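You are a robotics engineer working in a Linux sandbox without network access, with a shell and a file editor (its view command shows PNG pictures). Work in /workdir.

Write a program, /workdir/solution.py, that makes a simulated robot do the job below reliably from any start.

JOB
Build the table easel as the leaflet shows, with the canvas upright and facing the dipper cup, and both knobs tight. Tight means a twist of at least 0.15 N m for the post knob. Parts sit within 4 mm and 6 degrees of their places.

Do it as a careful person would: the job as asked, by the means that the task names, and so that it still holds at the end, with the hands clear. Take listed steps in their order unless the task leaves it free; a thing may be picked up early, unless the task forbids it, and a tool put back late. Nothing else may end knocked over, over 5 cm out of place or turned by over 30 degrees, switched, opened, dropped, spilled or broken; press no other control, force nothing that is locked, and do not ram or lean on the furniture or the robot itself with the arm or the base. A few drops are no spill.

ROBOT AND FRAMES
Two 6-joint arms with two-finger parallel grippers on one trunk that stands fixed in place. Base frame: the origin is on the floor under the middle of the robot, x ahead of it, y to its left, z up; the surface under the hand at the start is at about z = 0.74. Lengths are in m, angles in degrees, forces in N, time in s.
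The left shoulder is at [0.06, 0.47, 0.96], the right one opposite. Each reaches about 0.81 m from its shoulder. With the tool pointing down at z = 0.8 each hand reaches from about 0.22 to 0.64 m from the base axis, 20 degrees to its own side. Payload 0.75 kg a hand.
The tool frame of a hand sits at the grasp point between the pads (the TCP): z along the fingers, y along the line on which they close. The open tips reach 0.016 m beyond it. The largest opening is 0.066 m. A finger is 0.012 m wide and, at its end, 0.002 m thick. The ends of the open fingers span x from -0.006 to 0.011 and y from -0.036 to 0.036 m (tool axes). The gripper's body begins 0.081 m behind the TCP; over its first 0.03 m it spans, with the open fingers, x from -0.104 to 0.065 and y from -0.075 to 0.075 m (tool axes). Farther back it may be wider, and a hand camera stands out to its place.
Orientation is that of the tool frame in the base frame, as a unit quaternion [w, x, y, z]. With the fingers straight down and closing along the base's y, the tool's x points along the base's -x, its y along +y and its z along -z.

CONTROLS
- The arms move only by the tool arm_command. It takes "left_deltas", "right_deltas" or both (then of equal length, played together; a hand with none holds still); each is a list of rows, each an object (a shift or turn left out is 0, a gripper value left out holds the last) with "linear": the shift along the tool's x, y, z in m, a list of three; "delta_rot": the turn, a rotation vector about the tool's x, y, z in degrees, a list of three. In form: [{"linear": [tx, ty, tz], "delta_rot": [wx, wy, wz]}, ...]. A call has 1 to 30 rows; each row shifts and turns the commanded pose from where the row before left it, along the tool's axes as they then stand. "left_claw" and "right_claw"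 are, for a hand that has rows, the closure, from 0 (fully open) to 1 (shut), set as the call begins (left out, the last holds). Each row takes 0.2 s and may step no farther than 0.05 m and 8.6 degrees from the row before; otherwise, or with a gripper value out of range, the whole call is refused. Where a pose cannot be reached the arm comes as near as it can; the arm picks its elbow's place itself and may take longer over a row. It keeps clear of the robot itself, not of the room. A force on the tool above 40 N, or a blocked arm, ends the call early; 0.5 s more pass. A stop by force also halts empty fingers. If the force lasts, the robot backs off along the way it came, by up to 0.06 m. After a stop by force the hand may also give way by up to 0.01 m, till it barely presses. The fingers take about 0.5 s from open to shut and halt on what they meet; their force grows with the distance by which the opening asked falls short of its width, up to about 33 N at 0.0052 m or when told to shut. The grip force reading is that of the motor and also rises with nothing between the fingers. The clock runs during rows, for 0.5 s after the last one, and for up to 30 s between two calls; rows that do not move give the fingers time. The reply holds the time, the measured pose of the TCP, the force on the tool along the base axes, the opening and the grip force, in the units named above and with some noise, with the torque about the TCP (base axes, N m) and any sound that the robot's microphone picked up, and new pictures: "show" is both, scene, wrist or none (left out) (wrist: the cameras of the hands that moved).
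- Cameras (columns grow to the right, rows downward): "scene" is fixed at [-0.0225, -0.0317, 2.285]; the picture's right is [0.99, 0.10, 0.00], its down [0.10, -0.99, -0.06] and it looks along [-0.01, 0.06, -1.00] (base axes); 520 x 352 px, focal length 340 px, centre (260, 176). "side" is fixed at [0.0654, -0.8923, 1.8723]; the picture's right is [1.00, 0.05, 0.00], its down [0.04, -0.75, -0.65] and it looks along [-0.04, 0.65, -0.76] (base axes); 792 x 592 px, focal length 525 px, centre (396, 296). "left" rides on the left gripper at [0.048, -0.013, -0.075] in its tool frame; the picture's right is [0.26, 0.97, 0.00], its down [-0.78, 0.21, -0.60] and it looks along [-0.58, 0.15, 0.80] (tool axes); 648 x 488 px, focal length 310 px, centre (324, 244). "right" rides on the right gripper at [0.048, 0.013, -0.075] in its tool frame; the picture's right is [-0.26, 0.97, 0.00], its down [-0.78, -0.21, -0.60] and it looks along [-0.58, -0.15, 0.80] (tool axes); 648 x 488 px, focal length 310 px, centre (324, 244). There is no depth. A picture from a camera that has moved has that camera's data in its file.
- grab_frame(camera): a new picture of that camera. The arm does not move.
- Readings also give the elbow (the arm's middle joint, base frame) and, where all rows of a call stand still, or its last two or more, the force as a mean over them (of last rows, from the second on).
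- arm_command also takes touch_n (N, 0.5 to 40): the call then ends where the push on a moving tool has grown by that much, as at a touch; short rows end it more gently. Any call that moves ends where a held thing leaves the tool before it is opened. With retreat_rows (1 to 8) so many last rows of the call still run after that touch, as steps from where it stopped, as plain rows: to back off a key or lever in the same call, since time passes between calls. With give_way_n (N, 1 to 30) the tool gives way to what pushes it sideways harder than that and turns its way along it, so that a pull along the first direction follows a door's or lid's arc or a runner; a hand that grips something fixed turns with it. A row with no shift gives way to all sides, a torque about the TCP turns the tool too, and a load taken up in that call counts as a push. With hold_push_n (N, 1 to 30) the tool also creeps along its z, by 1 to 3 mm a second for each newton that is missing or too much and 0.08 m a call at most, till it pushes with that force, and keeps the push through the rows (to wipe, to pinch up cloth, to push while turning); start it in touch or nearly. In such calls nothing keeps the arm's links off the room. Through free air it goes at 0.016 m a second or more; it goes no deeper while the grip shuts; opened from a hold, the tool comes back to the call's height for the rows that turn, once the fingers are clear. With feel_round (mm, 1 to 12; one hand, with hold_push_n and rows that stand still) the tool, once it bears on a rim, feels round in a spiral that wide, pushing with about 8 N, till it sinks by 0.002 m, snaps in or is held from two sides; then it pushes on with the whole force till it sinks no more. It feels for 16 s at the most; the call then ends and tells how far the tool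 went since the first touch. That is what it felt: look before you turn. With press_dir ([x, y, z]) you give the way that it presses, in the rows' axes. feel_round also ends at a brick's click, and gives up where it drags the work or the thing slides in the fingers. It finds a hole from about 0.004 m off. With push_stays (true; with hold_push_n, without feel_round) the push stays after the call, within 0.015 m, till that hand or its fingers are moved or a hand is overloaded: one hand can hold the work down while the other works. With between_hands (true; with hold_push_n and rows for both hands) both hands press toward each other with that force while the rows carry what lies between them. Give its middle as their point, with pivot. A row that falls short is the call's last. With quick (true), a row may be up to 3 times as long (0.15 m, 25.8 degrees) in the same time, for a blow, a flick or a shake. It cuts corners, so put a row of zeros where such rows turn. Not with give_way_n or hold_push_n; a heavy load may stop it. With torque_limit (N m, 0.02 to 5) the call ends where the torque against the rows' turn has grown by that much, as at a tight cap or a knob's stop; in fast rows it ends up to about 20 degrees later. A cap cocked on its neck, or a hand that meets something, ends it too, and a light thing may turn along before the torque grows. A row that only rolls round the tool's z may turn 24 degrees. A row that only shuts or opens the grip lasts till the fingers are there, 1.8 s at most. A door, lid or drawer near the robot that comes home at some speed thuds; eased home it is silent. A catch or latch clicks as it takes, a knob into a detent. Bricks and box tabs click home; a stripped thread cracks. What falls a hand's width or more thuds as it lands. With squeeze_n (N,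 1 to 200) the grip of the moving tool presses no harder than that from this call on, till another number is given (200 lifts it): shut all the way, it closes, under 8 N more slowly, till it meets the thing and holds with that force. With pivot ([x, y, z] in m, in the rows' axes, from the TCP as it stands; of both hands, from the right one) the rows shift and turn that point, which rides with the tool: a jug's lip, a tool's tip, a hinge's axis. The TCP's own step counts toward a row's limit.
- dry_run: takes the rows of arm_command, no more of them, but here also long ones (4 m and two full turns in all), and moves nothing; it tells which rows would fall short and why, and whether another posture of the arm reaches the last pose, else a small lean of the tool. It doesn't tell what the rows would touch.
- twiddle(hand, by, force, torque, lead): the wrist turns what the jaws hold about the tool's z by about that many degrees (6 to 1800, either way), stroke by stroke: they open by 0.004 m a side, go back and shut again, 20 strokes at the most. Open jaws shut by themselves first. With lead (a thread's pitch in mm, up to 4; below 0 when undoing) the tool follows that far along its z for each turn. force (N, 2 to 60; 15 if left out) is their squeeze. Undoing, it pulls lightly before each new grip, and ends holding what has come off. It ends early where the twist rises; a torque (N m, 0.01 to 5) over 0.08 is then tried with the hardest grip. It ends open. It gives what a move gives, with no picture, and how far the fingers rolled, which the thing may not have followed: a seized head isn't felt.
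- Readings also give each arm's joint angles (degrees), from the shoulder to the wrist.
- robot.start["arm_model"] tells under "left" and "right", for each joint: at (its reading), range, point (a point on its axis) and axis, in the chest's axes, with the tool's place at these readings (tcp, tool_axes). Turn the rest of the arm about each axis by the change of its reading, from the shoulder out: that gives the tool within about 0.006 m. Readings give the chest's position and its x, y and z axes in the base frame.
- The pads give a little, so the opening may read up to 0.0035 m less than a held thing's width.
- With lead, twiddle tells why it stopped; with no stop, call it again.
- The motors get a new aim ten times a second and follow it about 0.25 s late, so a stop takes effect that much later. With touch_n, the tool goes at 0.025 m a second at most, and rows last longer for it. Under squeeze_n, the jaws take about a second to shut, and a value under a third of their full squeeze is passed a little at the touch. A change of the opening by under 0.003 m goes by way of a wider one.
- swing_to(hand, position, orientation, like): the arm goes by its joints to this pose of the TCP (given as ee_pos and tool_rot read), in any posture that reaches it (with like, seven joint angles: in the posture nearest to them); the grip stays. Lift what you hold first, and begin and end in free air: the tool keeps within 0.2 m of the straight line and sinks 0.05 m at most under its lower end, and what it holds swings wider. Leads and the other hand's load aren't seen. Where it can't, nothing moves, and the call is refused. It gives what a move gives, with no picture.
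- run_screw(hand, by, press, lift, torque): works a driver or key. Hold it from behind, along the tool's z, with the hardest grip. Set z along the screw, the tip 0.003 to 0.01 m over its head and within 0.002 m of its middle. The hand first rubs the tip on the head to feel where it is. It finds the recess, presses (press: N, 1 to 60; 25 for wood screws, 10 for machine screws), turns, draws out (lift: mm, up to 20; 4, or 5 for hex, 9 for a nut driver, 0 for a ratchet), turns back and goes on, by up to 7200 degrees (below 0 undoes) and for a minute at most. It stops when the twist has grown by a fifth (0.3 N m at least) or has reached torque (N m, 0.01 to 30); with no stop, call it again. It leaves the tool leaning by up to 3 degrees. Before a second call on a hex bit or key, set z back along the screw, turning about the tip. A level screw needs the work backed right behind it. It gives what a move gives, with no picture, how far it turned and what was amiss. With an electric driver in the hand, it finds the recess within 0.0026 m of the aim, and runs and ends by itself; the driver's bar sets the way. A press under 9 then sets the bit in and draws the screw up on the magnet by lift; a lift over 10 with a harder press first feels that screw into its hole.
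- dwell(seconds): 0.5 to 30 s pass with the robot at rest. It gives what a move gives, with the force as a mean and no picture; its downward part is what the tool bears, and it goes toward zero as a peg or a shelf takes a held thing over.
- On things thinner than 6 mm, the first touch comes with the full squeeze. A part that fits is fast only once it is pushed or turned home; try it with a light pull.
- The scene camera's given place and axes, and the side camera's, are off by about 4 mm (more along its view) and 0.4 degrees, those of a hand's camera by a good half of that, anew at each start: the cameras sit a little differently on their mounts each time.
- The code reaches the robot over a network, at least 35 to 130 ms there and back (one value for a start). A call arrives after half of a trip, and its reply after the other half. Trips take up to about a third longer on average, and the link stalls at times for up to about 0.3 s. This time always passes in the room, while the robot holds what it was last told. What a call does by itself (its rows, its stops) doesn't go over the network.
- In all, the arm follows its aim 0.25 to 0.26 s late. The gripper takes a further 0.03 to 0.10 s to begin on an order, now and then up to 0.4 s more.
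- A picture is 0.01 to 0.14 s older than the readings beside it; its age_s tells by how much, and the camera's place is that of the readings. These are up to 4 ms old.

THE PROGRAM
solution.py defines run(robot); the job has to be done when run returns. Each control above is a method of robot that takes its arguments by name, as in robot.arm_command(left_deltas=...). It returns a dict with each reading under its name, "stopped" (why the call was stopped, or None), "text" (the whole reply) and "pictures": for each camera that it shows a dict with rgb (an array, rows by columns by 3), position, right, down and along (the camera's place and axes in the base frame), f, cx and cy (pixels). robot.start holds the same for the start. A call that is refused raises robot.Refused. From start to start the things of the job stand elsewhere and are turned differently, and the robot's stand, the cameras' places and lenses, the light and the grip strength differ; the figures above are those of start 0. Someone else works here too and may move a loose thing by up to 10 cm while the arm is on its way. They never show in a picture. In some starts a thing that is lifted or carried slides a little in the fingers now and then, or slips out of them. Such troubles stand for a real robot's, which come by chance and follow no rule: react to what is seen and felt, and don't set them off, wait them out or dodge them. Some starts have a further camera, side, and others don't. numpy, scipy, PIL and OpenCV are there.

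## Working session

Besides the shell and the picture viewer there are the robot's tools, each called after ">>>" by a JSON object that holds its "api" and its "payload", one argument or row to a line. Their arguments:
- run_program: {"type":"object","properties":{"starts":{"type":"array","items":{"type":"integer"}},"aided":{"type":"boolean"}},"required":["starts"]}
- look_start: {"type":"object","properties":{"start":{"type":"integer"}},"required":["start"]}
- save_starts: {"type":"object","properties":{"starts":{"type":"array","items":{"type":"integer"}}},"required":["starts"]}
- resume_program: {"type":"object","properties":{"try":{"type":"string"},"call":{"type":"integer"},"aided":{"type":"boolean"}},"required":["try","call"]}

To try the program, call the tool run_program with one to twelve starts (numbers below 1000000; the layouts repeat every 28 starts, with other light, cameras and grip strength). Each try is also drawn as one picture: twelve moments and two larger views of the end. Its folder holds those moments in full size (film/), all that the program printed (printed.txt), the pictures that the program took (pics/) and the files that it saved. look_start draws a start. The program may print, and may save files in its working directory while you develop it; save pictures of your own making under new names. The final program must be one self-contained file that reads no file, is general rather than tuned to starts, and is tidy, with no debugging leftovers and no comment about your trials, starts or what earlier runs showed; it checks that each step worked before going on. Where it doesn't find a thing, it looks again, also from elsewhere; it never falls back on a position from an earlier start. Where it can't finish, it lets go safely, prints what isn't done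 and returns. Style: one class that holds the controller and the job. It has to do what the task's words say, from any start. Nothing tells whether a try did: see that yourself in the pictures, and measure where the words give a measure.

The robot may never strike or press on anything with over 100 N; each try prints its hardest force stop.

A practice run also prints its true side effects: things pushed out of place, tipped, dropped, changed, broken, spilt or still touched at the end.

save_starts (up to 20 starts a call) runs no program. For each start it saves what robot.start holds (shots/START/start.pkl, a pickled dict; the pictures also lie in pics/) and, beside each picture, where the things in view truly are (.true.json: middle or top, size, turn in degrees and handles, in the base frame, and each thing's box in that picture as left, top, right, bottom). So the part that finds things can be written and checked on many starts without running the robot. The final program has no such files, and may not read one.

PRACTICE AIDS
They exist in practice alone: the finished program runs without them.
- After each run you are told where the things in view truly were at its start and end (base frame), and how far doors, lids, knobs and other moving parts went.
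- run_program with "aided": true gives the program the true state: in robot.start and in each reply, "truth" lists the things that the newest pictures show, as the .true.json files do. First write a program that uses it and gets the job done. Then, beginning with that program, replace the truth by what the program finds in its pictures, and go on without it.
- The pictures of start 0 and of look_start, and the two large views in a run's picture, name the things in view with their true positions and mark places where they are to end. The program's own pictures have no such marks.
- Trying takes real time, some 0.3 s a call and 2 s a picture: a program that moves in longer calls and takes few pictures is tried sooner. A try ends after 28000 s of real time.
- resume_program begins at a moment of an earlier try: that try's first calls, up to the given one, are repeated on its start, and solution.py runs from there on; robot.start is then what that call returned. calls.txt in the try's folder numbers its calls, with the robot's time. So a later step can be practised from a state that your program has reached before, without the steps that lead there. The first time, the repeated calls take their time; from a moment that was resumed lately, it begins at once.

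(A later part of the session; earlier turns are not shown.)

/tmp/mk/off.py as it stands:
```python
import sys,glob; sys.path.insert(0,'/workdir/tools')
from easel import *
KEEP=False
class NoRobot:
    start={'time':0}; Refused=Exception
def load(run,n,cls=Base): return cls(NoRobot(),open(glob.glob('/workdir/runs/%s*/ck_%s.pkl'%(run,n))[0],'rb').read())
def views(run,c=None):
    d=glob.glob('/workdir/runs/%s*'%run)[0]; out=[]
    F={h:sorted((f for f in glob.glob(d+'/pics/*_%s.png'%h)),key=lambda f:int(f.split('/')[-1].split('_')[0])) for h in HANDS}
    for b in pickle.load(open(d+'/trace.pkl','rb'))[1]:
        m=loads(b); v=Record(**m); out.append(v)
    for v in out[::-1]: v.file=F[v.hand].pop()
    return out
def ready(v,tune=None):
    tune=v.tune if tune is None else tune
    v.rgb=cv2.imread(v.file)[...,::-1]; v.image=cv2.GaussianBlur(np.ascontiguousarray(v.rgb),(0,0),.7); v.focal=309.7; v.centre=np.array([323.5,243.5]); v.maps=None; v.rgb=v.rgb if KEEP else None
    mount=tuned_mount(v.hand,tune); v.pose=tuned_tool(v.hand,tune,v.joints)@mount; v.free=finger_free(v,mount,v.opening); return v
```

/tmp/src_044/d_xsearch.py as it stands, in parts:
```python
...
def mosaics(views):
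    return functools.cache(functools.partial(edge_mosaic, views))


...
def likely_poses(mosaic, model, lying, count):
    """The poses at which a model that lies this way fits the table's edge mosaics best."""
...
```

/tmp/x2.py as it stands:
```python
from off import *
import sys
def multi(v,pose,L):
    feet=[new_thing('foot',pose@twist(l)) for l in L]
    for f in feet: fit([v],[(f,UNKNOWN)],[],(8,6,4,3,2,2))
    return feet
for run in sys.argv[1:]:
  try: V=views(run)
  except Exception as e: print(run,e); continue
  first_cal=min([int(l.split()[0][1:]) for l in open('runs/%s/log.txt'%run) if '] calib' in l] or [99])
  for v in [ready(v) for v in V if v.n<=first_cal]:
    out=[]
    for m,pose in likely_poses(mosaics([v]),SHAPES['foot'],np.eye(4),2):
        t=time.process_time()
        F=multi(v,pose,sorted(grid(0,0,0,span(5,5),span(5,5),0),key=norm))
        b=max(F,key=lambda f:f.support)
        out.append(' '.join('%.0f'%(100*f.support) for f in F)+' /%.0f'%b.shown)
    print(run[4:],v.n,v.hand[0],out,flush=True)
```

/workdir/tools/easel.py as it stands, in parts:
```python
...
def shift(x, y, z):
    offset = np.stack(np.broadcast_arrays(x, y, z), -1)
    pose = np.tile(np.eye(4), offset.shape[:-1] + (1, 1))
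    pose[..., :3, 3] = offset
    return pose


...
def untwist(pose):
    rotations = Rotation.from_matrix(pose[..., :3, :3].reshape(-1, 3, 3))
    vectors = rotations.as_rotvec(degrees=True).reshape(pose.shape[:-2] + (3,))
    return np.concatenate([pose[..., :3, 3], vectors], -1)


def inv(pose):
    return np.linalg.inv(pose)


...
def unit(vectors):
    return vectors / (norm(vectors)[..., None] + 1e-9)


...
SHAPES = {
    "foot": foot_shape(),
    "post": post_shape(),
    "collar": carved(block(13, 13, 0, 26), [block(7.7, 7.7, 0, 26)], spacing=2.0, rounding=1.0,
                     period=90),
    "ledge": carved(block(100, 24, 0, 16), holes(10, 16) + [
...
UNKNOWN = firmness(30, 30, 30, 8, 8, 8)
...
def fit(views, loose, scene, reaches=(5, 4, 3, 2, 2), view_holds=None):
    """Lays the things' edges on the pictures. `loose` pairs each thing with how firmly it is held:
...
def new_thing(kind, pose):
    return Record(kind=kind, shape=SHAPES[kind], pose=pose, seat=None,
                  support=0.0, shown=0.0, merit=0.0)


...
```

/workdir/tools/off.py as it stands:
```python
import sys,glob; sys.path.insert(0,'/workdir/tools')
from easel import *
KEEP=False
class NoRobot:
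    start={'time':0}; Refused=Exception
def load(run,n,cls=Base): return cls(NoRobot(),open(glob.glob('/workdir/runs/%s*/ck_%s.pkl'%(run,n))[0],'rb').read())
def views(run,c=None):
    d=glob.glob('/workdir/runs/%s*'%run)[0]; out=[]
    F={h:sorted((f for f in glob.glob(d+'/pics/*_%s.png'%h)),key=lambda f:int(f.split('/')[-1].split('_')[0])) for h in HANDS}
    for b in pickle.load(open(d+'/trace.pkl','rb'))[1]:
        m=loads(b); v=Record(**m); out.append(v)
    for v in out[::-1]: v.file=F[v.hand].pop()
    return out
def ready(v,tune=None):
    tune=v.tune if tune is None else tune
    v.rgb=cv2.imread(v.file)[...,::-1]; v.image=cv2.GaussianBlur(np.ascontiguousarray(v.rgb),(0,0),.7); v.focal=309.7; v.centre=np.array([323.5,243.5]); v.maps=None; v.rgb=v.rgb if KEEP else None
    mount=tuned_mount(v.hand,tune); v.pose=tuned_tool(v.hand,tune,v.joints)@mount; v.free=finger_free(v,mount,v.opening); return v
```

```bash
cd /workdir; cat src/e_control.py
```

```text
# ---------------------------------------------------------------- the easel

SITE = (340, 0, -90)
LIFT = 45.0
TOUCH = 10.0
TIGHT, FIRM = 0.23, 0.19
STROKE, FREE_THREAD = 300, 5 * 360
KIT = ("holder", "canvas", "ledge", "rail", "clamp", "collar", "collar", "cup", "leaflet",
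       "knob", "knob")
LOOSE = ("collar", "ledge", "clamp", "rail", "knob", "cup")
SOCKET_FLOOR, COLLAR_TOP = 10.0, BLOCK_TOP + 26
WOOD_TOP, STUD_TOP = SOCKET_FLOOR + WOOD_LENGTH, SOCKET_FLOOR + POST_LENGTH
GROOVE_FLOOR, RECESS_FLOOR = COLLAR_TOP + 11.5, 12.0


def new_step(kind, x, y, z, mouth, peak, home=-1.5):
    """A part's seat on the foot, and four heights over it: where the part clears all that is in the
    way, where it enters its fit, where it is well inside, and how far down the hand takes it."""
    entry = mouth - z
    return Record(kind=kind, seat=shift(x, y, z), rise=peak + 15 - z, entry=entry, home=home,
                  inside=entry - 7 if entry > 10 else home, part=None, prepared=False)


def leaflet_steps():
    return [
        *(new_step("post", x, POST_LINE, SOCKET_FLOOR, BLOCK_TOP, 48) for x in POSTS_AT[::-1]),
        *(new_step("collar", x, POST_LINE, BLOCK_TOP, WOOD_TOP, STUD_TOP) for x in POSTS_AT),
        new_step("ledge", 0, POST_LINE - 10, COLLAR_TOP, WOOD_TOP, STUD_TOP),
        new_step("canvas", 0, POST_LINE, GROOVE_FLOOR, COLLAR_TOP + 16, STUD_TOP),
        new_step("clamp", 0, POST_LINE, GROOVE_FLOOR + 86, WOOD_TOP, STUD_TOP),
        new_step("rail", 0, POST_LINE, WOOD_TOP, STUD_TOP, STUD_TOP + 5),
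        *(new_step("knob", x, POST_LINE, WOOD_TOP + 12, STUD_TOP, STUD_TOP + 5, home=4.5)
          for x in POSTS_AT),
        new_step("cup", 0, RECESS_AT, RECESS_FLOOR, PLATE, 40, home=-1)]


def make_grips(points, yaws, tilts, best_tilt, width, leans=0, skews=0, shortfalls=0, **traits):
    """Tool poses in a thing's frame, for points given as (x, y, z, cost). A tilt above 0 lowers the
    side with the hand's camera. For awkward places the hand may also lean across the thing, stand
    askew or stop short; `pulled` is how the thing would move if it came into line with the jaws.
    `margin` is the least room that a grip needs, and `berth` is kept from other things on top."""
    index, yaw, tilt, lean, skew, short = grid(range(len(points)), yaws, tilts, leans, skews,
                                               shortfalls).T
    x, y, z, cost = np.array(points, float)[index.astype(int)].T
    pulled = (shift(x, y - 0.33 * lean, z + np.radians(abs(lean)) * width / 2)
              @ turn(Z, skew) @ turn(X, lean) @ shift(-x, -y, -z))
    tool = shift(x, y, z) @ turn(Z, yaw) @ turn(Y, 180 - tilt) @ shift(-PAD[X], 0, -PAD[Z] - short)
    cost += 0.4 * abs(tilt - best_tilt) + 2 * (abs(lean) + short) + abs(skew)
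    awkward = lean.any() or short.any()
    usual = {"opening": width + 14 + 2 * awkward, "margin": 0.2 if awkward else 1.5, "berth": 0}
    return Record(tool=pulled @ tool, pulled=pulled, width=width, cost=cost, sink=0.14 * abs(lean),
                  **{**usual, **traits})


def along_bar(cost):
    return [(x, 0, 13.5, cost * abs(x)) for x in span(88, 44)]


TWO_WAYS, FOUR_WAYS, ALL_WAYS = (0, 180), range(0, 360, 90), range(0, 360, 15)
GRIPS = {
    "foot": make_grips([(x, POST_LINE + y, 34, abs(y) / 3) for y in (0, -12, 12) for x in POSTS_AT],
                       (90, 270), span(40, 10), 0, 36, berth=14),
    "post": make_grips([(0, 0, 60, 0), (0, 0, 75, 2)], FOUR_WAYS, range(45, 86, 5), 55, 14),
    "collar": make_grips([(0, 0, 15, 0)], FOUR_WAYS, range(-60, 71, 2), 50, 26),
    "ledge": make_grips([(x, 0, 13.5, abs(x) / 2) for x in (0, 5, -5)], TWO_WAYS, span(50, 2),
                        18, 48),
    "canvas": make_grips([(0, 0, 78, 0)], TWO_WAYS, span(50, 5), 15, 16, opening=40),
    "clamp": make_grips([(0, 0, 13.5, 0)], TWO_WAYS, span(50, 5), 15, 28),
    "rail": make_grips([(0, 0, 13.5, 0)], TWO_WAYS, span(50, 5), 15, 24),
    "knob": make_grips([(0, 0, 15, 0)], ALL_WAYS, span(50, 10), 0, 26),
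    "cup": make_grips([(0, 0, 22, 0)], ALL_WAYS, span(50, 10), 30, 38),
}
# Good enough to move a part to a better spot on the table, not to mount it.
AWKWARD_GRIPS = {
    "collar": make_grips([(0, 0, 14, 0)], FOUR_WAYS, (-45, -30, 30, 40, 46, 50, 54, 58), 50, 26,
                         skews=span(24, 8), shortfalls=(0, 6, 11, 15)),
    "ledge": make_grips(along_bar(0.4), TWO_WAYS, span(50, 10), 0, 48, span(8, 4), span(10, 10)),
    "clamp": make_grips(along_bar(0.3), TWO_WAYS, span(50, 10), 0, 28, span(12, 4), span(10, 10)),
    "rail": make_grips(along_bar(0.3), TWO_WAYS, span(50, 10), 0, 24, span(16, 4), span(10, 10)),
    "knob": make_grips([(0, 0, 15, 0)], ALL_WAYS, (-50, -45, 45, 50, 55), 0, 26, shortfalls=(3, 6)),
    "cup": make_grips([(0, 0, 20, 0)], ALL_WAYS, (-50, -45, 45, 50, 55, 60), 0, 38,
                      shortfalls=(3, 6)),
}
SCREWING = make_grips([(0, 0, 14, 0)], ALL_WAYS, 0, 0, 26)
SCREWING.tool = SCREWING.tool @ shift(PAD[X], 0, 0)
SLEEVING = make_grips([(0, 0, 15, 0)], FOUR_WAYS, range(52, 71), 54, 26)
# Shut fingertips, corner first, just over the holes of a bar.
HOOKS = {kind: make_grips([(x, y, SHAPES[kind].size[Z] + 10, 0) for x in POSTS_AT], ALL_WAYS,
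                          (-45, 45), 45, 0, shortfalls=5, opening=1)
         for kind, y in (("ledge", 10), ("clamp", 0), ("rail", 0))}
MOUNTING_GRIPS = {**GRIPS, "knob": SCREWING, "collar": SLEEVING}
# How far from its middle a part meets its guides.
FITS = {"ledge": (80, 0), "clamp": (80, 0), "rail": (80, 0), "canvas": (60, 0), "cup": (14, 14)}

# How a part may come to lie rolled over.
ROLLS = {"ledge": (0, 90, 180), "clamp": (0, 90, 180), "rail": (0, 90)}

# Expected size of each arm's errors: joint zeros, camera mount, place of the shoulder.
TUNE_SPREAD = np.array([1.5, 1.5, 1.5, 3, 3, 2, 1.5, 1.5, 1.5, .2, .2, .2, 4, 4, 4, .7, .7, .7])


def new_thing(kind, pose):
    return Record(kind=kind, shape=SHAPES[kind], pose=pose, seat=None,
                  support=0.0, shown=0.0, merit=0.0)


def new_move(option, up, index):
    """Taking or leaving a thing with one of the grips of an option."""
    grips = option.grips
    return Record(arm=option.arm, thing=option.thing, goal=option.pose, final=True, hooked=False,
                  cost=option.costs[up, index], bend=1 - 2 * up, grip=grips.tool[index],
                  sink=grips.sink[index], width=grips.width, opening=grips.opening)


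def all_moves(options):
    return [new_move(option, up, index) for option in options
            for up, index in np.argwhere(np.isfinite(option.costs))]


def ways_to_lie(kind):
    """Groups of the poses in which a thing may lie on a spot of the table, the likelier first."""
    if kind == "canvas":
        return [[shift(0, 0, 6)], lying_poses(SHAPES[kind], (-17, 17), heights=6)]
    if kind not in ROLLS:
        return [[np.eye(4)]]
    return [lying_poses(SHAPES[kind], ROLLS[kind], pitches, height)
            for pitches, height in ((0, 0), ((5, 10, 15), 0), ((0, 7), PLATE))]


def fallen_grips(part):
    """Grips from above on a part that lies rolled over, which leave its middle free."""
    lying, = lying_poses(part.shape, roll_of(part.pose))
    length, width, height = abs(lying[:3, :3]) @ part.shape.size
    points = [(x * length, 0, max(height - 12, 13.5), 20 * abs(x)) for x in (-.4, -.3, .3, .4)]
    grips = make_grips(points, TWO_WAYS, span(40, 10), 0, width)
    grips.tool = inv(lying) @ grips.tool
    return grips


def tuned_base(hand, tune):
    return shift(*SHOULDER[hand]) @ twist(tune[12:]) @ inv(shift(*SHOULDER[hand]))


def tuned_tool(hand, tune, joints):
    return tuned_base(hand, tune) @ tool_pose(hand, joints + tune[:6])


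def tuned_mount(hand, tune):
    return CAMERA[hand] @ twist(tune[6:12])


def way_out(tool, rise):
    """Where the empty hand comes from and goes back to: along its fingers if it leans far."""
    return np.where(tool[..., 2:3, 2:3] > -0.75, tool @ shift(0, 0, -60), shift(0, 0, rise) @ tool)


def hands_apart(moves):
    """Whether two hands can hold a thing at once with the grips of these moves."""
    hands = [moved_balls(move.grip, hand_balls(move.arm.hand, move.opening)) for move in moves]
    return gaps_between(*hands) > 15


def cheapest(moves):
    return min(filter(None, moves), key=lambda move: move.cost, default=None)


def without(things, *unwanted):
    return [thing for thing in things if all(thing is not other for other in unwanted)]


# ---------------------------------------------------------------- controller and job

class EaselBuilder:
    def __init__(self, robot):
        self.robot = robot
        self.arms = {hand: Record(hand=hand, tune=np.zeros(18), bias=0, load=None, shut=False)
                     for hand in HANDS}
        self.things = []
        self.foot = self.site = self.front = self.table_ends = None
        self.steps = leaflet_steps()
        self.sightings = []
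        self.random = np.random.default_rng(0)
        self.read(robot.start)
        for arm in self.arms.values():
            arm.aim = arm.target = arm.joints
            arm.way = np.zeros(6)

    # ------------------------------------------------------------ state of the arms

    def read(self, reply):
        for hand, arm in self.arms.items():
            w, x, y, z = reply[hand + "_tool_rot"]
            tool = shift(*np.multiply(reply[hand + "_ee_pos"], 1000))
            tool[:3, :3] = Rotation.from_quat([x, y, z, w]).as_matrix()
            rounded = np.delete(reply[hand + "_joint angles"], 2)
            exact = joint_angles(hand, tool, np.copysign(1, rounded[4]))
            arm.joints = exact if abs(exact - rounded).max() < 1.5 else rounded
            arm.opening = reply[hand + "_gripper_width"] * 1000
            arm.push = reply[hand + "_ft_force"][Z]
            if arm.load:
                arm.load.pose = self.tool(arm) @ arm.hold
        return reply

    def other(self, arm):
        return self.arms[HANDS[arm.hand == "left"]]

    def free_arms(self):
        return [arm for arm in self.arms.values() if not arm.load]

    def tool(self, arm, joints=None):
        return tuned_tool(arm.hand, arm.tune, arm.joints if joints is None else joints)

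    def solve(self, arm, tool, bend=None):
        bend = np.sign(arm.joints[4]) if bend is None else bend
        tool = inv(tuned_base(arm.hand, arm.tune)) @ tool
        return joint_angles(arm.hand, tool, bend) - arm.tune[:6]

    def body(self, arm, joints=None, opening=None):
        """Balls that fill the hand and the arm."""
        joints = arm.joints if joints is None else joints
        base = tuned_base(arm.hand, arm.tune)
        upper, fore, tool = (base @ link for link in links(arm.hand, joints + arm.tune[:6]))
        return np.concatenate([
            moved_balls(tool, hand_balls(arm.hand, arm.opening if opening is None else opening)),
            moved_balls(fore, grid(range(0, 300, 40), 0, 0, 40)),
            moved_balls(upper, grid(0, 0, range(100, 301, 50), 45))], -2)

    def parked_partner(self, arm):
        return self.body(self.other(arm), PARKED)

    def clearance(self, arm, joints, opening=None, scene=None, partner=None):
        """The least gap round the arm and its load, for each row of joint angles. A load also
        keeps its distance from the table's edge."""
        opening = arm.opening if opening is None else opening
        things = without(scene or self.things, arm.load) + [TABLE_TOP, PLATFORM]
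        partner = self.body(self.other(arm)) if partner is None else partner
        rows, least = joints.reshape(-1, 6), np.empty(joints.shape[:-1])
        for some in batches(len(rows), 400):
            balls = self.body(arm, rows[some], opening)
            room = [stand_gap(arm.hand, rows[some], opening)]
            if arm.load:
                poses = self.tool(arm, rows[some]) @ arm.hold
                balls = np.concatenate([balls, moved_balls(poses, arm.load.shape.balls)], -2)
                room.append(np.maximum(poses[:, X, 3] - self.front, 5))
            room += [gaps(balls, things), gaps_between(balls[:, ::2], partner[::2]) - 20]
            least.flat[some] = np.min(room, axis=0)
        return least

    # ------------------------------------------------------------ moving

    def way_is_free(self, arm, stops, margins, cruising):
        """Whether the arm passes through the stops with a gap that grows from the margins at
        both ends to the cruising one."""
        if slack(stops[1:]).min() < 0 or (arm.load and np.ptp(np.sign(stops[:, 4]))):
            return False
        marks = np.r_[0, np.cumsum(abs(np.diff(stops, axis=0)) @ TRAVEL)]
        for pace in (100, 10):
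            gone = np.linspace(0, marks[-1], int(marks[-1] / pace) + 3)
            joints = np.transpose([np.interp(gone, marks, angles) for angles in stops.T])
            needed = np.minimum(margins[0] + 0.1 * gone, margins[1] + 0.1 * gone[::-1])
            if (self.clearance(arm, joints) < np.minimum(needed, cruising)).any():
                return False
        return True

    def route(self, arm, goal, direct):
        """A free way to the goal, as the joint angles to pass through."""
        ends = np.array([arm.joints, goal])
        room = self.clearance(arm, ends)
        margins = np.minimum(room - 0.2 * abs(room), 20) - 0.5
        if direct and self.way_is_free(arm, ends, margins, 30):
            return ends
        for attempt in range(800):
            noise = self.random.normal(0, 1, (2, 6)) * (1, .6, 1, 1, 1, 1) - (0, 1.5, 0, 0, 0, 0)
            detour = np.clip(ends + noise * (2 + attempt % 200 / 7), LOWEST, HIGHEST)
            detour[:, 2] = np.maximum(detour[:, 2], np.clip(ends[:, 2], 40, 60))
            stops = np.array([arm.joints, *detour, goal])
            cruising = (30, 20, 12, min(margins))[attempt // 200]
            if self.way_is_free(arm, stops, margins, cruising):
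                return stops
        raise RuntimeError(f"the {arm.hand} arm found no free way")

    def swing(self, arm, goal):
        """Takes the arm through free air to the given joint angles. After a stop or a refusal it
        plans anew from where it is, in shorter legs."""
        hitches = 0
        for _ in range(6):
            if abs(arm.joints - goal).max() < 1.5:
                return
            stops, legs = self.route(arm, goal, direct=hitches < 2), []
            for a, b in zip(stops, stops[1:]):
                count = abs((b - a) / (35, 25, 35, 70, 60, 100)).max() * (1 + 2 * hitches)
                legs += [leg for leg in np.linspace(a, b, int(count) + 2)[1:] if abs(leg[4]) > 12]
            hitches += not all(self.swing_leg(arm, leg) for leg in legs)
        raise RuntimeError(f"the {arm.hand} arm does not get through")

    def park(self):
        for arm in self.free_arms():
            self.swing(arm, PARKED)

    def swing_leg(self, arm, joints):
        """True if the arm went all the way."""
        way = np.tanh((joints - arm.joints) / 0.3)
        aim = joints - lag(arm.hand, joints, way)
        tool = tool_pose(arm.hand, aim)
        x, y, z, w = Rotation.from_matrix(tool[:3, :3]).as_quat().tolist()
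        try:
            reply = self.robot.swing_to(
                hand=arm.hand, position=(tool[:3, 3] / 1000).tolist(), orientation=[w, x, y, z],
                like=np.insert(aim, 2, 0).tolist())
        except self.robot.Refused:
            return False
        arm.aim, arm.target, arm.way, arm.bias = aim, joints, way, 0
        return not self.take_note(arm, reply)["stopped"]

    def steer(self, arm, aims, **options):
        """Sends the arm's aim through the given joint angles, one row for each."""
        tools = tool_pose(arm.hand, np.vstack([arm.aim, aims]))
        rows = [{"linear": (step[:3] / 1000).tolist(), "delta_rot": step[3:].tolist()}
                for step in untwist(inv(tools[:-1]) @ tools[1:])]
        for i in range(0, len(rows), 30):
            part = {arm.hand + "_deltas": rows[i:i + 30]}
            arm.aim = aims[i:i + 30][-1]
            reply = self.take_note(arm, self.robot.arm_command(**part, **options))
            if reply["stopped"]:
                break
        return reply

    def take_note(self, arm, reply):
        """Takes in the reply to a move. Raises LookupError if the load has left the fingers."""
        self.read(reply)
        if reply["stopped"]:
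            arm.aim, arm.target = arm.joints - lag(arm.hand, arm.joints, 0) - arm.bias, arm.joints
        if arm.load and arm.opening < arm.move.width - 6:
            lost, arm.load = arm.load, None
            raise LookupError(f"the {lost.kind} slipped out of the fingers", lost)
        return reply

    def follow(self, arm, path, **options):
        """Takes the joints along a path, aiming off to allow for their sag and friction."""
        aims = []
        for joints in path:
            arm.way, arm.target = np.clip(arm.way + (joints - arm.target) / 0.06, -1, 1), joints
            aims.append(joints - lag(arm.hand, joints, arm.way) - arm.bias)
        return self.steer(arm, np.array(aims), **options)

    def line(self, arm, start, goal, pace):
        """Joint angles along a straight line of the tool, `pace` millimetres apart."""
        motion = untwist(inv(start) @ goal)
        count = int(max(norm(motion[:3]) / pace, norm(motion[3:]) / (0.4 * pace))) + 1
        path = self.solve(arm, start @ twist(np.linspace(0, 1, count + 1)[1:, None] * motion))
        if np.isnan(path).any():
            raise RuntimeError(f"the {arm.hand} arm cannot reach that far")
        return path

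    def glide(self, arm, goal, pace=10.0):
        self.follow(arm, self.line(arm, self.tool(arm, arm.target), goal, pace))

    def feel_down(self, arm, goal, heights):
        """Takes the tool down through these heights over the goal, until it bears on something."""
        enough = TOUCH
        for height in heights:
            self.glide(arm, shift(0, 0, height) @ goal, 4)
            if arm.push > enough:
                break
            enough = min(enough, max(arm.push, 1) + 4)

    def settle(self, arm, goal, points=((0, 0, 0),), tolerance=0.7):
        """Brings points of the tool exactly to their places for the goal, or over them if it bears
        on something. Each try backs off a little and comes down again, so that friction acts alike,
        and allows for the last miss."""
        for gain in (1, .7, .5, .5):
            target, above = self.solve(arm, shift(0, 0, (0, 5)) @ goal)
            back = above + np.where(above < target, -0.15, 0.15)
            if np.isnan(above - target).any():
                raise RuntimeError(f"the {arm.hand} arm cannot reach that far")
            away = self.line(arm, self.tool(arm, arm.target), self.tool(arm, back), 12)
            self.follow(arm, [*away, *np.linspace(back, target, 10)])
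            miss = apply(self.tool(arm), np.array(points)) - apply(goal, np.array(points))
            if norm(miss * (1, 1, 0.5)).max() < tolerance:
                break
            if arm.push > TOUCH:
                goal = shift(0, 0, max(miss[:, Z].mean(), 0) + 1) @ goal
            else:
                arm.bias = np.clip(arm.bias + gain * (arm.joints - target), -1, 1)

    def rub(self, arm, goal, points, radius):
        """Eases off and takes points of the tool twice round their places for the goal."""
        drift = (apply(self.tool(arm), points) - apply(goal, points)).mean(0)
        angles = np.linspace(0, 4 * np.pi, 28)
        swell = np.sqrt(np.clip(np.sin(angles / 4), 0, 1))
        motions = shift(radius * swell * np.cos(angles) - swell * drift[X] / 2,
                        radius * swell * np.sin(angles) - swell * drift[Y] / 2, 2 * swell)
        self.follow(arm, self.solve(arm, motions @ goal))

    def roll(self, arm, degrees, pace=23.0, **options):
        """Turns the hand about its own axis, clockwise as seen along the fingers."""
        change = np.array([0, 0, 0, 0, 0, SIDE[arm.hand] * degrees])
        steps = np.linspace(0, 1, int(abs(degrees) / pace) + 2)[1:, None]
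        arm.target = arm.target + change
        return self.steer(arm, arm.aim + steps * change, **options)

    def set_jaws(self, arm, opening):
        """Opens or shuts the fingers, and again if a stop has halted them."""
        arm.shut = opening == 0
        claw = {arm.hand + "_claw": float(np.clip(1 - opening / FULL_OPENING, 0, 1))}
        for _ in range(3):
            if not self.steer(arm, np.array([arm.aim] * 5), **claw)["stopped"]:
                break

    # ------------------------------------------------------------ looking

    def look(self, *arms):
        """New views from the cameras of these arms."""
        rows = {arm.hand + "_deltas": [{}] for arm in arms}
        reply = self.read(self.robot.arm_command(**rows, show="wrist"))
        return [self.make_view(arm, reply["pictures"][arm.hand]) for arm in arms]

    def make_view(self, arm, picture):
        mount = tuned_mount(arm.hand, arm.tune)
        view = Record(hand=arm.hand, joints=arm.joints, pose=self.tool(arm) @ mount, maps=None,
                      focal=picture["f"], centre=np.array([picture["cx"], picture["cy"]]) - 0.5,
                      image=cv2.GaussianBlur(picture["rgb"].astype(np.uint8), (0, 0), 0.7),
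                      balls=self.body(self.other(arm)))
        view.free = finger_free(view, mount, arm.opening)
        return view

    def viewpoints(self, arm, target, distances, slopes):
        """Joint angles that show the target in the half of the picture that the fingers leave
        free, with the place of the camera for each."""
        bearing, slope, roll, distance = grid(range(0, 360, 15), slopes, range(0, 360, 15),
                                              distances).T
        cameras = (shift(*target) @ turn(Z, bearing) @ turn(Y, 90 + slope) @ turn(Z, roll)
                   @ shift(0, 0, -distance) @ turn(X, -15))
        tools = cameras @ inv(tuned_mount(arm.hand, arm.tune))
        joints = np.vstack([self.solve(arm, tools, bend) for bend in (1, -1)])
        usable = (slack(joints) > 6) & (joints[:, 2] > 35)
        return joints[usable], np.vstack([cameras[:, :3, 3]] * 2)[usable]

    def go_and_see(self, arm, points, distances, slopes, across=(0, 0, 0), partner=None):
        """Brings the camera to a near place with a free line of sight to the points, if possible
        one that crosses the given direction."""
        middle = points.mean(0)
        joints, eyes = self.viewpoints(arm, middle, distances, slopes)
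        cost = (abs(joints - arm.joints) @ (.2, .2, .2, .1, .1, .05) + 0.2 * norm(eyes - middle)
                + 80 * abs(unit((eyes - middle) * (1, 1, 0)) @ across))
        partner = self.body(self.other(arm)) if partner is None else partner
        order, best = np.argsort(cost), (np.inf, None)
        for some in (order[part] for part in batches(len(order), 100)):
            if cost[some[0]] < best[0]:
                for i in some[self.clearance(arm, joints[some], partner=partner) > 25]:
                    if cost[i] < best[0]:
                        hidden = blocked(points, eyes[i], self.things, partner).mean()
                        best = min(best, (cost[i] + 150 * hidden, joints[i]), key=first)
        if best[1] is not None:
            self.swing(arm, best[1])
        return best[1] is not None

    def note_sighting(self, view, foot, place):
        """Keeps where a view shows the foot that stands at this place, as a measure of the arm's
        errors. Sightings that share a place are of the same pose."""
        if foot.support > 0.55 and foot.shown > 30:
            self.sightings.append(Record(hand=view.hand, joints=view.joints, place=place,
                                         seen=inv(view.pose) @ foot.pose,
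                                         trust=np.linalg.cholesky(inv(foot.doubt)).T))

    def learn_from_easel(self, views):
        before = self.foot.pose
        place = on_table(*before[:2, 3], heading(before))
        for view in views:
            loose = [(self.foot, UNKNOWN)] + [(part, MOUNTED * 2) for part in self.mounted()]
            self.set_easel(before)
            fit([view], loose, self.things, (3, 2, 2))
            self.note_sighting(view, self.foot, place)
        self.set_easel(place)
        if self.sightings[-1].place is place:
            self.calibrate()

    def calibrate(self):
        """Finds the errors of both arms from all sightings of the foot."""
        feet = np.array([s.place for s in self.sightings])
        groups, member = np.unique(feet[:, 0, 3], return_inverse=True)
        unseen = inv(np.array([s.seen for s in self.sightings]))
        joints, trust, hands = (np.array([getattr(s, key) for s in self.sightings])
                                for key in ("joints", "trust", "hand"))

        def misfit(values):
            x, y, yaw = values[36:].reshape(-1, 3)[member].T
            cameras = np.empty_like(feet)
            for hand, tune in zip(HANDS, values[:36].reshape(2, 18)):
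                own = hands == hand
                cameras[own] = tuned_tool(hand, tune, joints[own]) @ tuned_mount(hand, tune)
            errors = untwist(unseen @ inv(cameras) @ feet @ shift(x, y, 0) @ turn(Z, yaw))
            errors = (trust @ errors[..., None])[..., 0]
            errors /= (1 + norm(errors)[:, None] ** 2 / 16) ** 0.3
            return np.r_[errors.ravel(), values[:36] / np.tile(TUNE_SPREAD, 2), values[36:] / 50]

        start = np.r_[np.ravel([arm.tune for arm in self.arms.values()]), np.zeros(3 * len(groups))]
        result = least_squares(misfit, start, method="lm", ftol=1e-4)
        for arm, tune in zip(self.arms.values(), result.x[:36].reshape(2, 18)):
            arm.tune = tune
        x, y, yaw = result.x[36:].reshape(-1, 3)[member[-1]]
        self.set_easel(feet[-1] @ shift(x, y, 0) @ turn(Z, yaw))
        return norm(result.fun[:6 * len(feet)].reshape(-1, 6))
```

```bash
cd /workdir; time ./py /tmp/x2.py $(ls runs | grep -E '^04[34]_start' | grep -v png) 2>&1 | tail -80
```

```text
start195 7 l ['84 84 56 85 84 55 84 55 84 /147', '65 64 64 47 64 65 46 65 45 /145']
start195 13 r ['95 95 95 95 95 95 95 95 95 /154', '71 71 71 71 70 71 71 70 70 /157']
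start207 8 l ['86 86 86 55 86 86 50 85 56 /122', '39 40 40 31 32 34 30 43 30 /116']
start207 14 r ['94 94 94 94 94 94 94 94 94 /155', '71 71 71 71 71 71 71 71 56 /148']
start208 8 l ['79 80 80 80 80 80 79 80 79 /125', '62 61 61 63 61 61 61 45 62 /120']
start208 14 r ['92 92 92 92 92 92 92 92 92 /154', '70 70 70 70 70 70 70 70 70 /146']
start213 8 l ['84 84 84 84 84 84 56 84 84 /106', '40 42 29 39 40 28 40 46 40 /111']
start213 13 r ['93 93 93 94 94 93 94 94 94 /154', '69 70 70 69 69 70 70 69 69 /153']
start215 8 l ['90 90 90 90 91 91 90 90 90 /148', '72 72 73 73 72 73 73 73 72 /137']
start215 13 r ['91 91 91 91 91 91 91 91 91 /143', '67 68 67 68 68 68 67 67 67 /143']
start216 8 l ['89 89 89 89 89 89 89 89 89 /98', '34 34 29 35 33 33 34 26 35 /113']
start216 13 l ['91 91 93 91 91 92 92 91 91 /145', '81 81 81 81 81 81 81 81 81 /122']
start216 18 r ['88 88 88 88 88 88 88 88 88 /144', '62 62 62 62 64 63 61 64 63 /142']
start217 7 l ['83 83 83 83 83 84 83 83 84 /130', '58 59 57 51 59 58 60 61 51 /133']
start217 13 r ['94 94 58 94 94 57 94 46 94 /139', '68 67 67 40 68 68 39 68 41 /140']
start218 8 l ['86 86 86 86 86 86 86 86 86 /119', '66 66 66 66 66 66 61 66 66 /121']
start218 14 r ['60 60 60 60 60 60 60 60 60 /156', '49 49 52 51 51 48 52 51 51 /149']
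start218 16 r ['88 87 87 88 88 87 87 62 87 /91', '25 30 20 25 26 18 24 23 23 /156']
start218 18 r ['85 85 85 85 85 85 85 85 36 /123', '23 25 23 24 23 23 24 23 23 /147']
start219 8 l ['86 86 86 86 86 86 86 86 86 /140', '71 71 71 71 71 71 71 71 71 /135']
start219 13 r ['77 77 77 76 77 56 77 77 78 /147', '60 60 60 42 60 60 42 60 59 /150']
start220 8 l ['86 85 86 85 86 86 86 86 86 /136', '69 69 69 69 69 69 59 69 69 /142']
start220 13 r ['60 60 62 59 60 62 60 61 59 /161', '43 43 44 44 50 45 43 49 50 /155']
start220 17 r ['64 64 95 64 95 66 64 95 57 /137', '49 50 49 70 70 50 49 49 70 /144']
start220 19 r ['62 61 62 62 62 62 62 62 62 /143', '50 50 50 41 50 50 42 51 41 /144']
start220 21 r ['23 26 26 24 19 26 23 21 25 /137', '28 28 29 27 28 24 27 27 27 /153']
start220 25 r ['87 87 87 87 87 87 87 87 87 /152', '56 49 48 60 61 48 49 49 60 /150']
start221 7 l ['84 84 84 84 84 84 84 84 85 /136', '62 62 45 62 52 62 62 48 61 /127']
start221 12 r ['57 57 56 57 56 56 56 56 57 /159', '44 44 34 44 31 43 33 32 39 /155']
start221 14 r ['93 93 93 93 93 93 93 93 93 /121', '26 26 26 21 21 26 18 24 17 /137']
start230 7 l ['85 85 58 85 85 59 85 59 85 /124', '61 62 62 61 61 61 43 49 52 /122']
start230 12 r ['81 81 81 81 81 81 81 81 81 /138', '60 60 60 60 60 60 60 60 60 /133']
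start224 7 l ['62 61 86 60 62 86 63 87 59 /121', '40 37 37 61 41 32 41 39 61 /129']
start224 12 l ['59 60 60 60 51 43 60 51 60 /143', '39 41 39 38 42 41 42 38 38 /140']
start224 16 l ['28 22 24 22 27 25 22 26 24 /157', '27 28 34 31 26 32 26 32 27 /140']
start224 20 l ['80 82 81 80 79 82 81 79 79 /63', '20 24 21 22 19 23 23 19 20 /150']
start224 22 l ['94 94 94 94 94 94 94 94 88 /101', '68 68 68 68 68 39 68 68 68 /92']
start224 27 r ['52 52 50 88 50 46 88 45 88 /133', '43 42 66 42 42 66 42 66 39 /134']
start224 31 r ['91 91 91 91 91 91 91 92 92 /103', '67 68 67 68 67 69 68 66 67 /115']
start225 8 l ['94 94 94 94 94 94 94 94 94 /123', '69 68 69 68 69 69 48 68 59 /116']
start225 13 r ['85 85 85 85 85 85 85 85 85 /138', '62 63 62 62 63 62 63 63 62 /132']
start226 8 l ['90 90 90 90 90 90 90 90 90 /156', '66 66 67 67 67 67 66 66 67 /155']
start226 14 r ['43 43 89 44 43 89 44 89 46 /147', '48 44 46 71 48 45 71 43 70 /136']
start226 16 r ['91 94 91 62 92 91 47 91 62 /153', '45 45 46 71 45 45 71 45 71 /147']
start227 7 l ['83 83 83 83 83 83 83 83 83 /77', '53 53 54 56 53 53 56 54 54 /71']
start227 12 l ['88 88 88 88 88 88 88 88 87 /97', '42 43 43 39 41 39 41 39 43 /100']
start227 16 l ['29 28 24 27 29 22 32 25 25 /137', '39 39 32 40 27 33 40 27 34 /112']
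start227 20 l ['83 83 83 62 83 83 53 83 83 /75', '40 39 17 47 40 16 47 29 40 /125']
start227 22 l ['82 82 70 82 81 43 82 82 82 /89', '68 68 68 42 40 44 68 67 35 /80']
start227 24 l ['85 84 85 84 85 84 84 84 84 /158', '56 56 57 56 57 56 56 57 57 /153']
start227 29 r ['88 88 88 88 88 88 88 88 88 /150', '65 65 66 51 51 66 66 54 44 /154']
start228 7 l ['75 75 75 76 75 75 75 75 75 /138', '57 57 56 56 57 57 56 42 56 /130']
start228 13 r ['84 84 84 84 84 84 85 84 84 /142', '66 64 66 66 67 66 66 66 65 /135']
start229 7 l ['90 90 90 90 90 90 90 90 90 /144', '69 69 69 70 70 58 71 58 54 /137']
start229 13 r ['80 80 80 81 80 80 81 81 81 /135', '58 57 57 57 58 58 59 59 59 /132']
start231 7 l ['80 80 50 80 80 44 81 50 80 /132', '61 60 61 40 61 62 43 52 35 /128']
start231 13 r ['92 92 92 92 92 92 92 92 92 /150', '71 72 71 71 71 71 71 71 71 /150']
start232 7 l ['86 86 86 86 86 86 86 86 86 /126', '34 32 27 35 33 29 33 28 35 /122']
start232 13 r ['89 89 89 89 89 89 89 89 89 /144', '66 66 66 66 66 66 66 67 66 /144']
start233 7 l ['91 91 91 91 91 91 91 91 91 /91', '45 46 47 29 46 46 28 47 27 /115']
start233 12 l ['86 86 86 86 86 86 86 86 86 /129', '79 79 79 80 79 79 79 80 80 /107']
start233 18 r ['85 85 85 84 84 85 84 84 84 /148', '61 60 61 61 61 60 60 61 61 /150']
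start234 7 l ['90 90 90 89 89 90 90 89 89 /145', '71 71 71 70 71 71 71 70 55 /136']
start234 12 r ['92 92 92 92 92 92 92 92 92 /152', '68 67 68 67 67 56 67 68 67 /152']
start237 7 l ['63 62 89 60 63 89 60 89 57 /136', '35 37 34 50 35 36 49 36 50 /137']
start237 12 l ['53 50 51 51 54 51 54 53 52 /132', '42 42 42 40 41 36 43 42 42 /123']
start237 16 l ['90 90 90 90 90 90 90 90 90 /80', '65 65 65 65 66 65 66 61 66 /115']
start237 20 l ['89 88 88 63 88 88 63 88 65 /69', '70 69 45 68 69 49 68 38 69 /82']
start237 22 l ['89 89 89 88 88 89 88 89 89 /96', '61 58 56 57 56 61 59 56 56 /97']
start237 24 l ['53 52 53 50 51 54 52 51 50 /153', '41 42 42 38 50 42 39 41 39 /135']
start243 8 l ['91 91 91 91 91 91 91 91 91 /146', '76 77 76 76 76 76 77 58 76 /143']
start243 13 r ['84 84 84 84 84 84 84 84 84 /139', '56 55 56 56 55 56 55 56 56 /140']
real	1m41.767s
user	1m40.701s
sys	0m0.777s
```

```bash
cd /workdir; cat > /tmp/x3.py <<'EOF'
from off import *
import sys
cases={'043_start218':[14],'043_start220':[13,17,19],'043_start221':[12],'044_start224':[7,12,27],'044_start226':[14],'044_start237':[7,12,24]}
for run,ns in cases.items():
  for v in [ready(v) for v in views(run) if v.n in ns]:
    for m,pose in likely_poses(mosaics([v]),SHAPES['foot'],np.eye(4),2):
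        sight=unit(pose[:3,3]-v.pose[:3,3])
        out=[]
        for d in (-40,-30,-20,-10,0,10,20,30,40):
            f=new_thing('foot',shift(*sight*d)@pose)
            fit([v],[(f,UNKNOWN)],[],(8,6,4,3,2,2))
            out.append((f.support,f))
        b=max(out,key=first)[1]
        print(run,v.n,' '.join('%.0f'%(100*s) for s,_ in out), untwist(inv(pose)@b.pose).round(1), '%.0f'%((b.pose[:3,3]-pose[:3,3])@sight),flush=True)
EOF
time ./py /tmp/x3.py; cat src/d_xsearch.py
```

```text
043_start218 14 89 89 89 59 61 61 61 37 36 [-0.2  8.2 15.7  2.2  6.2 -0.7] -17
043_start218 14 38 72 72 50 48 51 50 25 25 [ 0.2 -6.2 17.5 -2.4 -6.2 -0.2] -18
043_start220 13 49 87 87 61 60 60 60 60 50 [-2.8  3.1 17.2  2.3 -3.2  0.6] -16
043_start220 13 39 64 64 43 43 49 49 43 41 [ 3.5 -3.  19.1 -2.1  3.2  0.1] -18
043_start220 17 46 95 95 95 64 63 63 63 34 [-0.7  1.3 12.1  2.6 -3.1  0.7] -12
043_start220 17 41 70 70 70 50 49 49 26 27 [ 1.6 -3.2 14.3 -2.5  3.   0.3] -13
043_start220 19 47 90 63 62 61 62 62 64 35 [-2.5 -3.5 18.4  1.7 -4.2 -2.6] -18
043_start220 19 43 57 49 50 50 48 46 36 33 [-0.4  0.7 17.6 -2.3  5.2 -1.3] -16
043_start221 12 39 86 58 56 56 58 50 41 35 [ 1.1 -7.  17.5 -3.5  6.1  2.2] -17
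043_start221 12 43 64 44 44 44 39 29 28 23 [ 2.1  9.5 13.8  3.8 -6.4  4.4] -13
044_start224 7 42 57 61 61 62 62 63 86 86 [-10.7  -8.  -12.7  -0.3  -3.    1.7] 18
044_start224 7 31 30 38 41 40 39 45 60 60 [ 12.4   7.2 -14.3   0.9   2.6   1.1] 20
044_start224 12 26 30 47 42 60 60 60 52 63 [-12.   -4.4 -22.   -4.   -4.5   0.3] 25
044_start224 12 22 29 38 38 38 39 41 41 44 [ 12.5   3.9 -33.6   1.7   6.2   0. ] 36
044_start224 27 28 34 44 46 53 52 88 88 88 [ 10.5  -0.4 -16.2  -0.5   2.3  -0.6] 19
044_start224 27 34 28 41 42 41 41 66 66 66 [-10.5  -0.  -17.2   0.   -1.9   0.8] 20
044_start226 14 27 32 43 41 43 89 89 89 89 [ -7.8   3.2 -14.1   2.2  -3.   -1.4] 16
044_start226 14 34 34 44 41 48 70 70 68 50 [  7.5  -4.4 -13.9  -1.7   2.5  -0.9] 16
044_start237 7 63 66 61 62 63 63 89 89 89 [-5.2 -4.2 -8.  -2.9 -4.6  2. ] 10
044_start237 7 23 39 39 36 36 45 50 50 55 [  8.2   8.5 -17.1   4.5   7.3   2.7] 21
044_start237 12 34 35 44 59 52 52 57 87 87 [ -9.9  -0.1 -16.9  -3.5  -5.2   0.1] 19
044_start237 12 30 31 37 41 43 42 38 38 36 [ 5.  -4.7 -4.9 -3.8  1.1 -0.2] 6
044_start237 24 36 36 32 51 53 55 52 51 52 [-4.5  1.9 -6.5  0.4 -4.   0.7] 7
044_start237 24 34 27 37 40 41 47 48 47 41 [  6.2  -1.9 -21.4   1.7  -4.8   0.5] 22
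# ---------------------------------------------------------------- searching the table

CELL = 2.0
CELLS = np.dstack(np.meshgrid(np.arange(150, 830, CELL), span(700, CELL), indexing="ij"))
UPRIGHT = 12
CLEAR_MATCH, FAINT_MATCH = 0.3, 0.15


def edge_mosaic(views, level):
    """How well the views agree on an edge at each cell of a level plane: a map for each of twelve
    level directions and one for upright edges."""
    spots = np.dstack([CELLS, np.full(CELLS.shape[:2], TABLE + level)]).astype(np.float32)
    total = np.zeros((13,) + spots.shape[:2], np.float32)
    count = np.full(spots.shape[:2], 0.15, np.float32)
    for view in views:
        pixels = project(view, apply(inv(view.pose).astype(np.float32), spots)).astype(np.float32)
        free = cv2.erode(cv2.remap(view.free.astype(np.uint8), pixels, None, cv2.INTER_NEAREST),
                         np.ones((3, 3), np.uint8))
        rays = spots - view.pose[:3, 3].astype(np.float32)
        weight = free * np.clip((650 - norm(rays)) / 250, 0, 1)
        x, y, width, height = cv2.boundingRect((weight > 0).astype(np.uint8))
        if width and height:
            part = np.s_[..., y:y + height, x:x + width]
            rays = rays[part[1:]]
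            plan = cv2.remap(view.image, pixels[part[1:]], None, cv2.INTER_LINEAR)
            maps = edge_maps(plan, 1, 2).astype(np.int8)
            maps -= np.roll(maps, 6, axis=0) // 2
            radial = np.take_along_axis(maps, direction_bin(rays[None, ..., 1::-1]), 0)
            for layer, added in zip(total[part], [*maps, *radial]):
                layer += added * weight[part]
            count[part] += weight[part]
    return np.array([np.round(layer / count).astype(np.int8) for layer in total])


def mosaics(views):
    return functools.cache(functools.partial(edge_mosaic, views))


def table_front(mosaic):
    """Where the table begins: at the last of the edges that run right across before the robot."""
    across = np.median(mosaic(0)[6, :80, 150:-150], axis=1)
    return CELLS[np.flatnonzero(across > 45).max(initial=0), 0, X]


def template(model, lying):
    """Points of a model that show from above when it lies this way, with directions and weights."""
    thing = Record(shape=model, pose=lying)
    points, along = apply(lying, model.points), model.along @ lying[:3, :3].T
    shown = np.mean([~blocked(points, np.array([x, y, 900]), [thing], [])
                     for x, y in grid((-250, 250), (-250, 250))], axis=0)
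    level = (abs(along[:, 2]) < 0.3) & (shown > 0.6) & ~model.facing.any(1) & (model.bulge == 0)
    upright = (abs(along[:, 2]) > 0.99) & (points[:, 2] > 40) & (model.bulge == 0)
    weight = np.sqrt(model.weight) * (level + 0.5 * upright)
    picks = np.searchsorted(np.cumsum(weight), np.linspace(0, weight.sum(), 82)[1:-1])
    return points[picks], along[picks]


def likely_poses(mosaic, model, lying, count):
    """The poses at which a model that lies this way fits the table's edge mosaics best."""
    points, along = template(model, lying)
    reach = norm(points[:, :2]).max()
    period = model.period if is_level(lying) else 360
    yaws = np.arange(0, period, min(15, np.degrees(4 / reach)))
    border = int(reach / CELL) + 1
    rows, columns = CELLS.shape[:2]
    levels = [6 * round(z / 6) if z < 40 else 24 * round(z / 24) for z in points[:, 2]]
    best, best_yaw = np.zeros((2, rows, columns), np.float32)
    for yaw in yaws:
        offsets = border - np.round(apply(turn(Z, yaw), points) / CELL).astype(int)
        ways = direction_bin(apply(turn(Z, yaw), along)[:, 1::-1])
        ways[abs(along[:, 2]) > 0.9] = UPRIGHT
        merit = np.zeros((rows + 2 * border, columns + 2 * border), np.int16)
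        for z, way, (i, j, _) in zip(levels, ways, offsets):
            merit[i:i + rows, j:j + columns] += mosaic(z)[way]
        merit = merit[border:-border, border:-border] / np.float32(100 * len(points))
        best_yaw[merit > best] = yaw
        best = np.maximum(best, merit)
    apart = 9 + 2 * int(reach / 25)
    peaks = np.argwhere((best == cv2.dilate(best, np.ones((apart, apart), np.uint8))) & (best > 0))
    peaks = peaks[np.argsort(-best[tuple(peaks.T)])[:count]]
    return [(best[i, j], on_table(*CELLS[i, j], best_yaw[i, j]) @ lying) for i, j in peaks]


def is_level(pose):
    return pose[Z, Z] > 0.999


def roll_of(pose):
    """The quarter turns about its x axis by which a thing lies rolled over, in degrees."""
    return 90 * np.round(np.degrees(np.arctan2(pose[Z, Y], pose[Z, Z])) / 90)


def lying_poses(model, rolls, pitches=0, heights=0):
    """Poses of a model over a level spot: rolled over, propped up at one end or raised."""
    roll, pitch, height = grid(rolls, pitches, heights).T
    poses = turn(Y, pitch) @ turn(X, roll) @ shift(*-model.middle)
    return shift(0, 0, height - apply(poses, model.points)[..., Z].min(-1)) @ poses


def support_at(pose):
    """How firmly its support holds a thing at this pose."""
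    return ON_TABLE if is_level(pose) else ASKEW


def best_views(views, thing, scene, count=6):
    return sorted(views, key=lambda view: -outline(view, thing, scene).weight.sum())[:count]


def colour_of(views, thing, points, scene):
    """The colour at these points of a thing, relative to the middling colour of each picture."""
    points, colours = apply(thing.pose, points), []
    for view in views:
        pixels = project(view, apply(inv(view.pose), points)).round().astype(int)
        shown = ((pixels >= 0) & (pixels < view.free.shape[::-1])).all(1)
        shown &= ~blocked(points, view.pose[:3, 3], scene + [thing], view.balls)
        at, middling = tuple(pixels[shown].T[::-1]), np.median(view.image[view.free][::17], axis=0)
        colours.append(view.image[at][view.free[at]] / middling)
    return np.vstack(colours)


real	0m17.806s
user	0m17.665s
sys	0m0.188s
```

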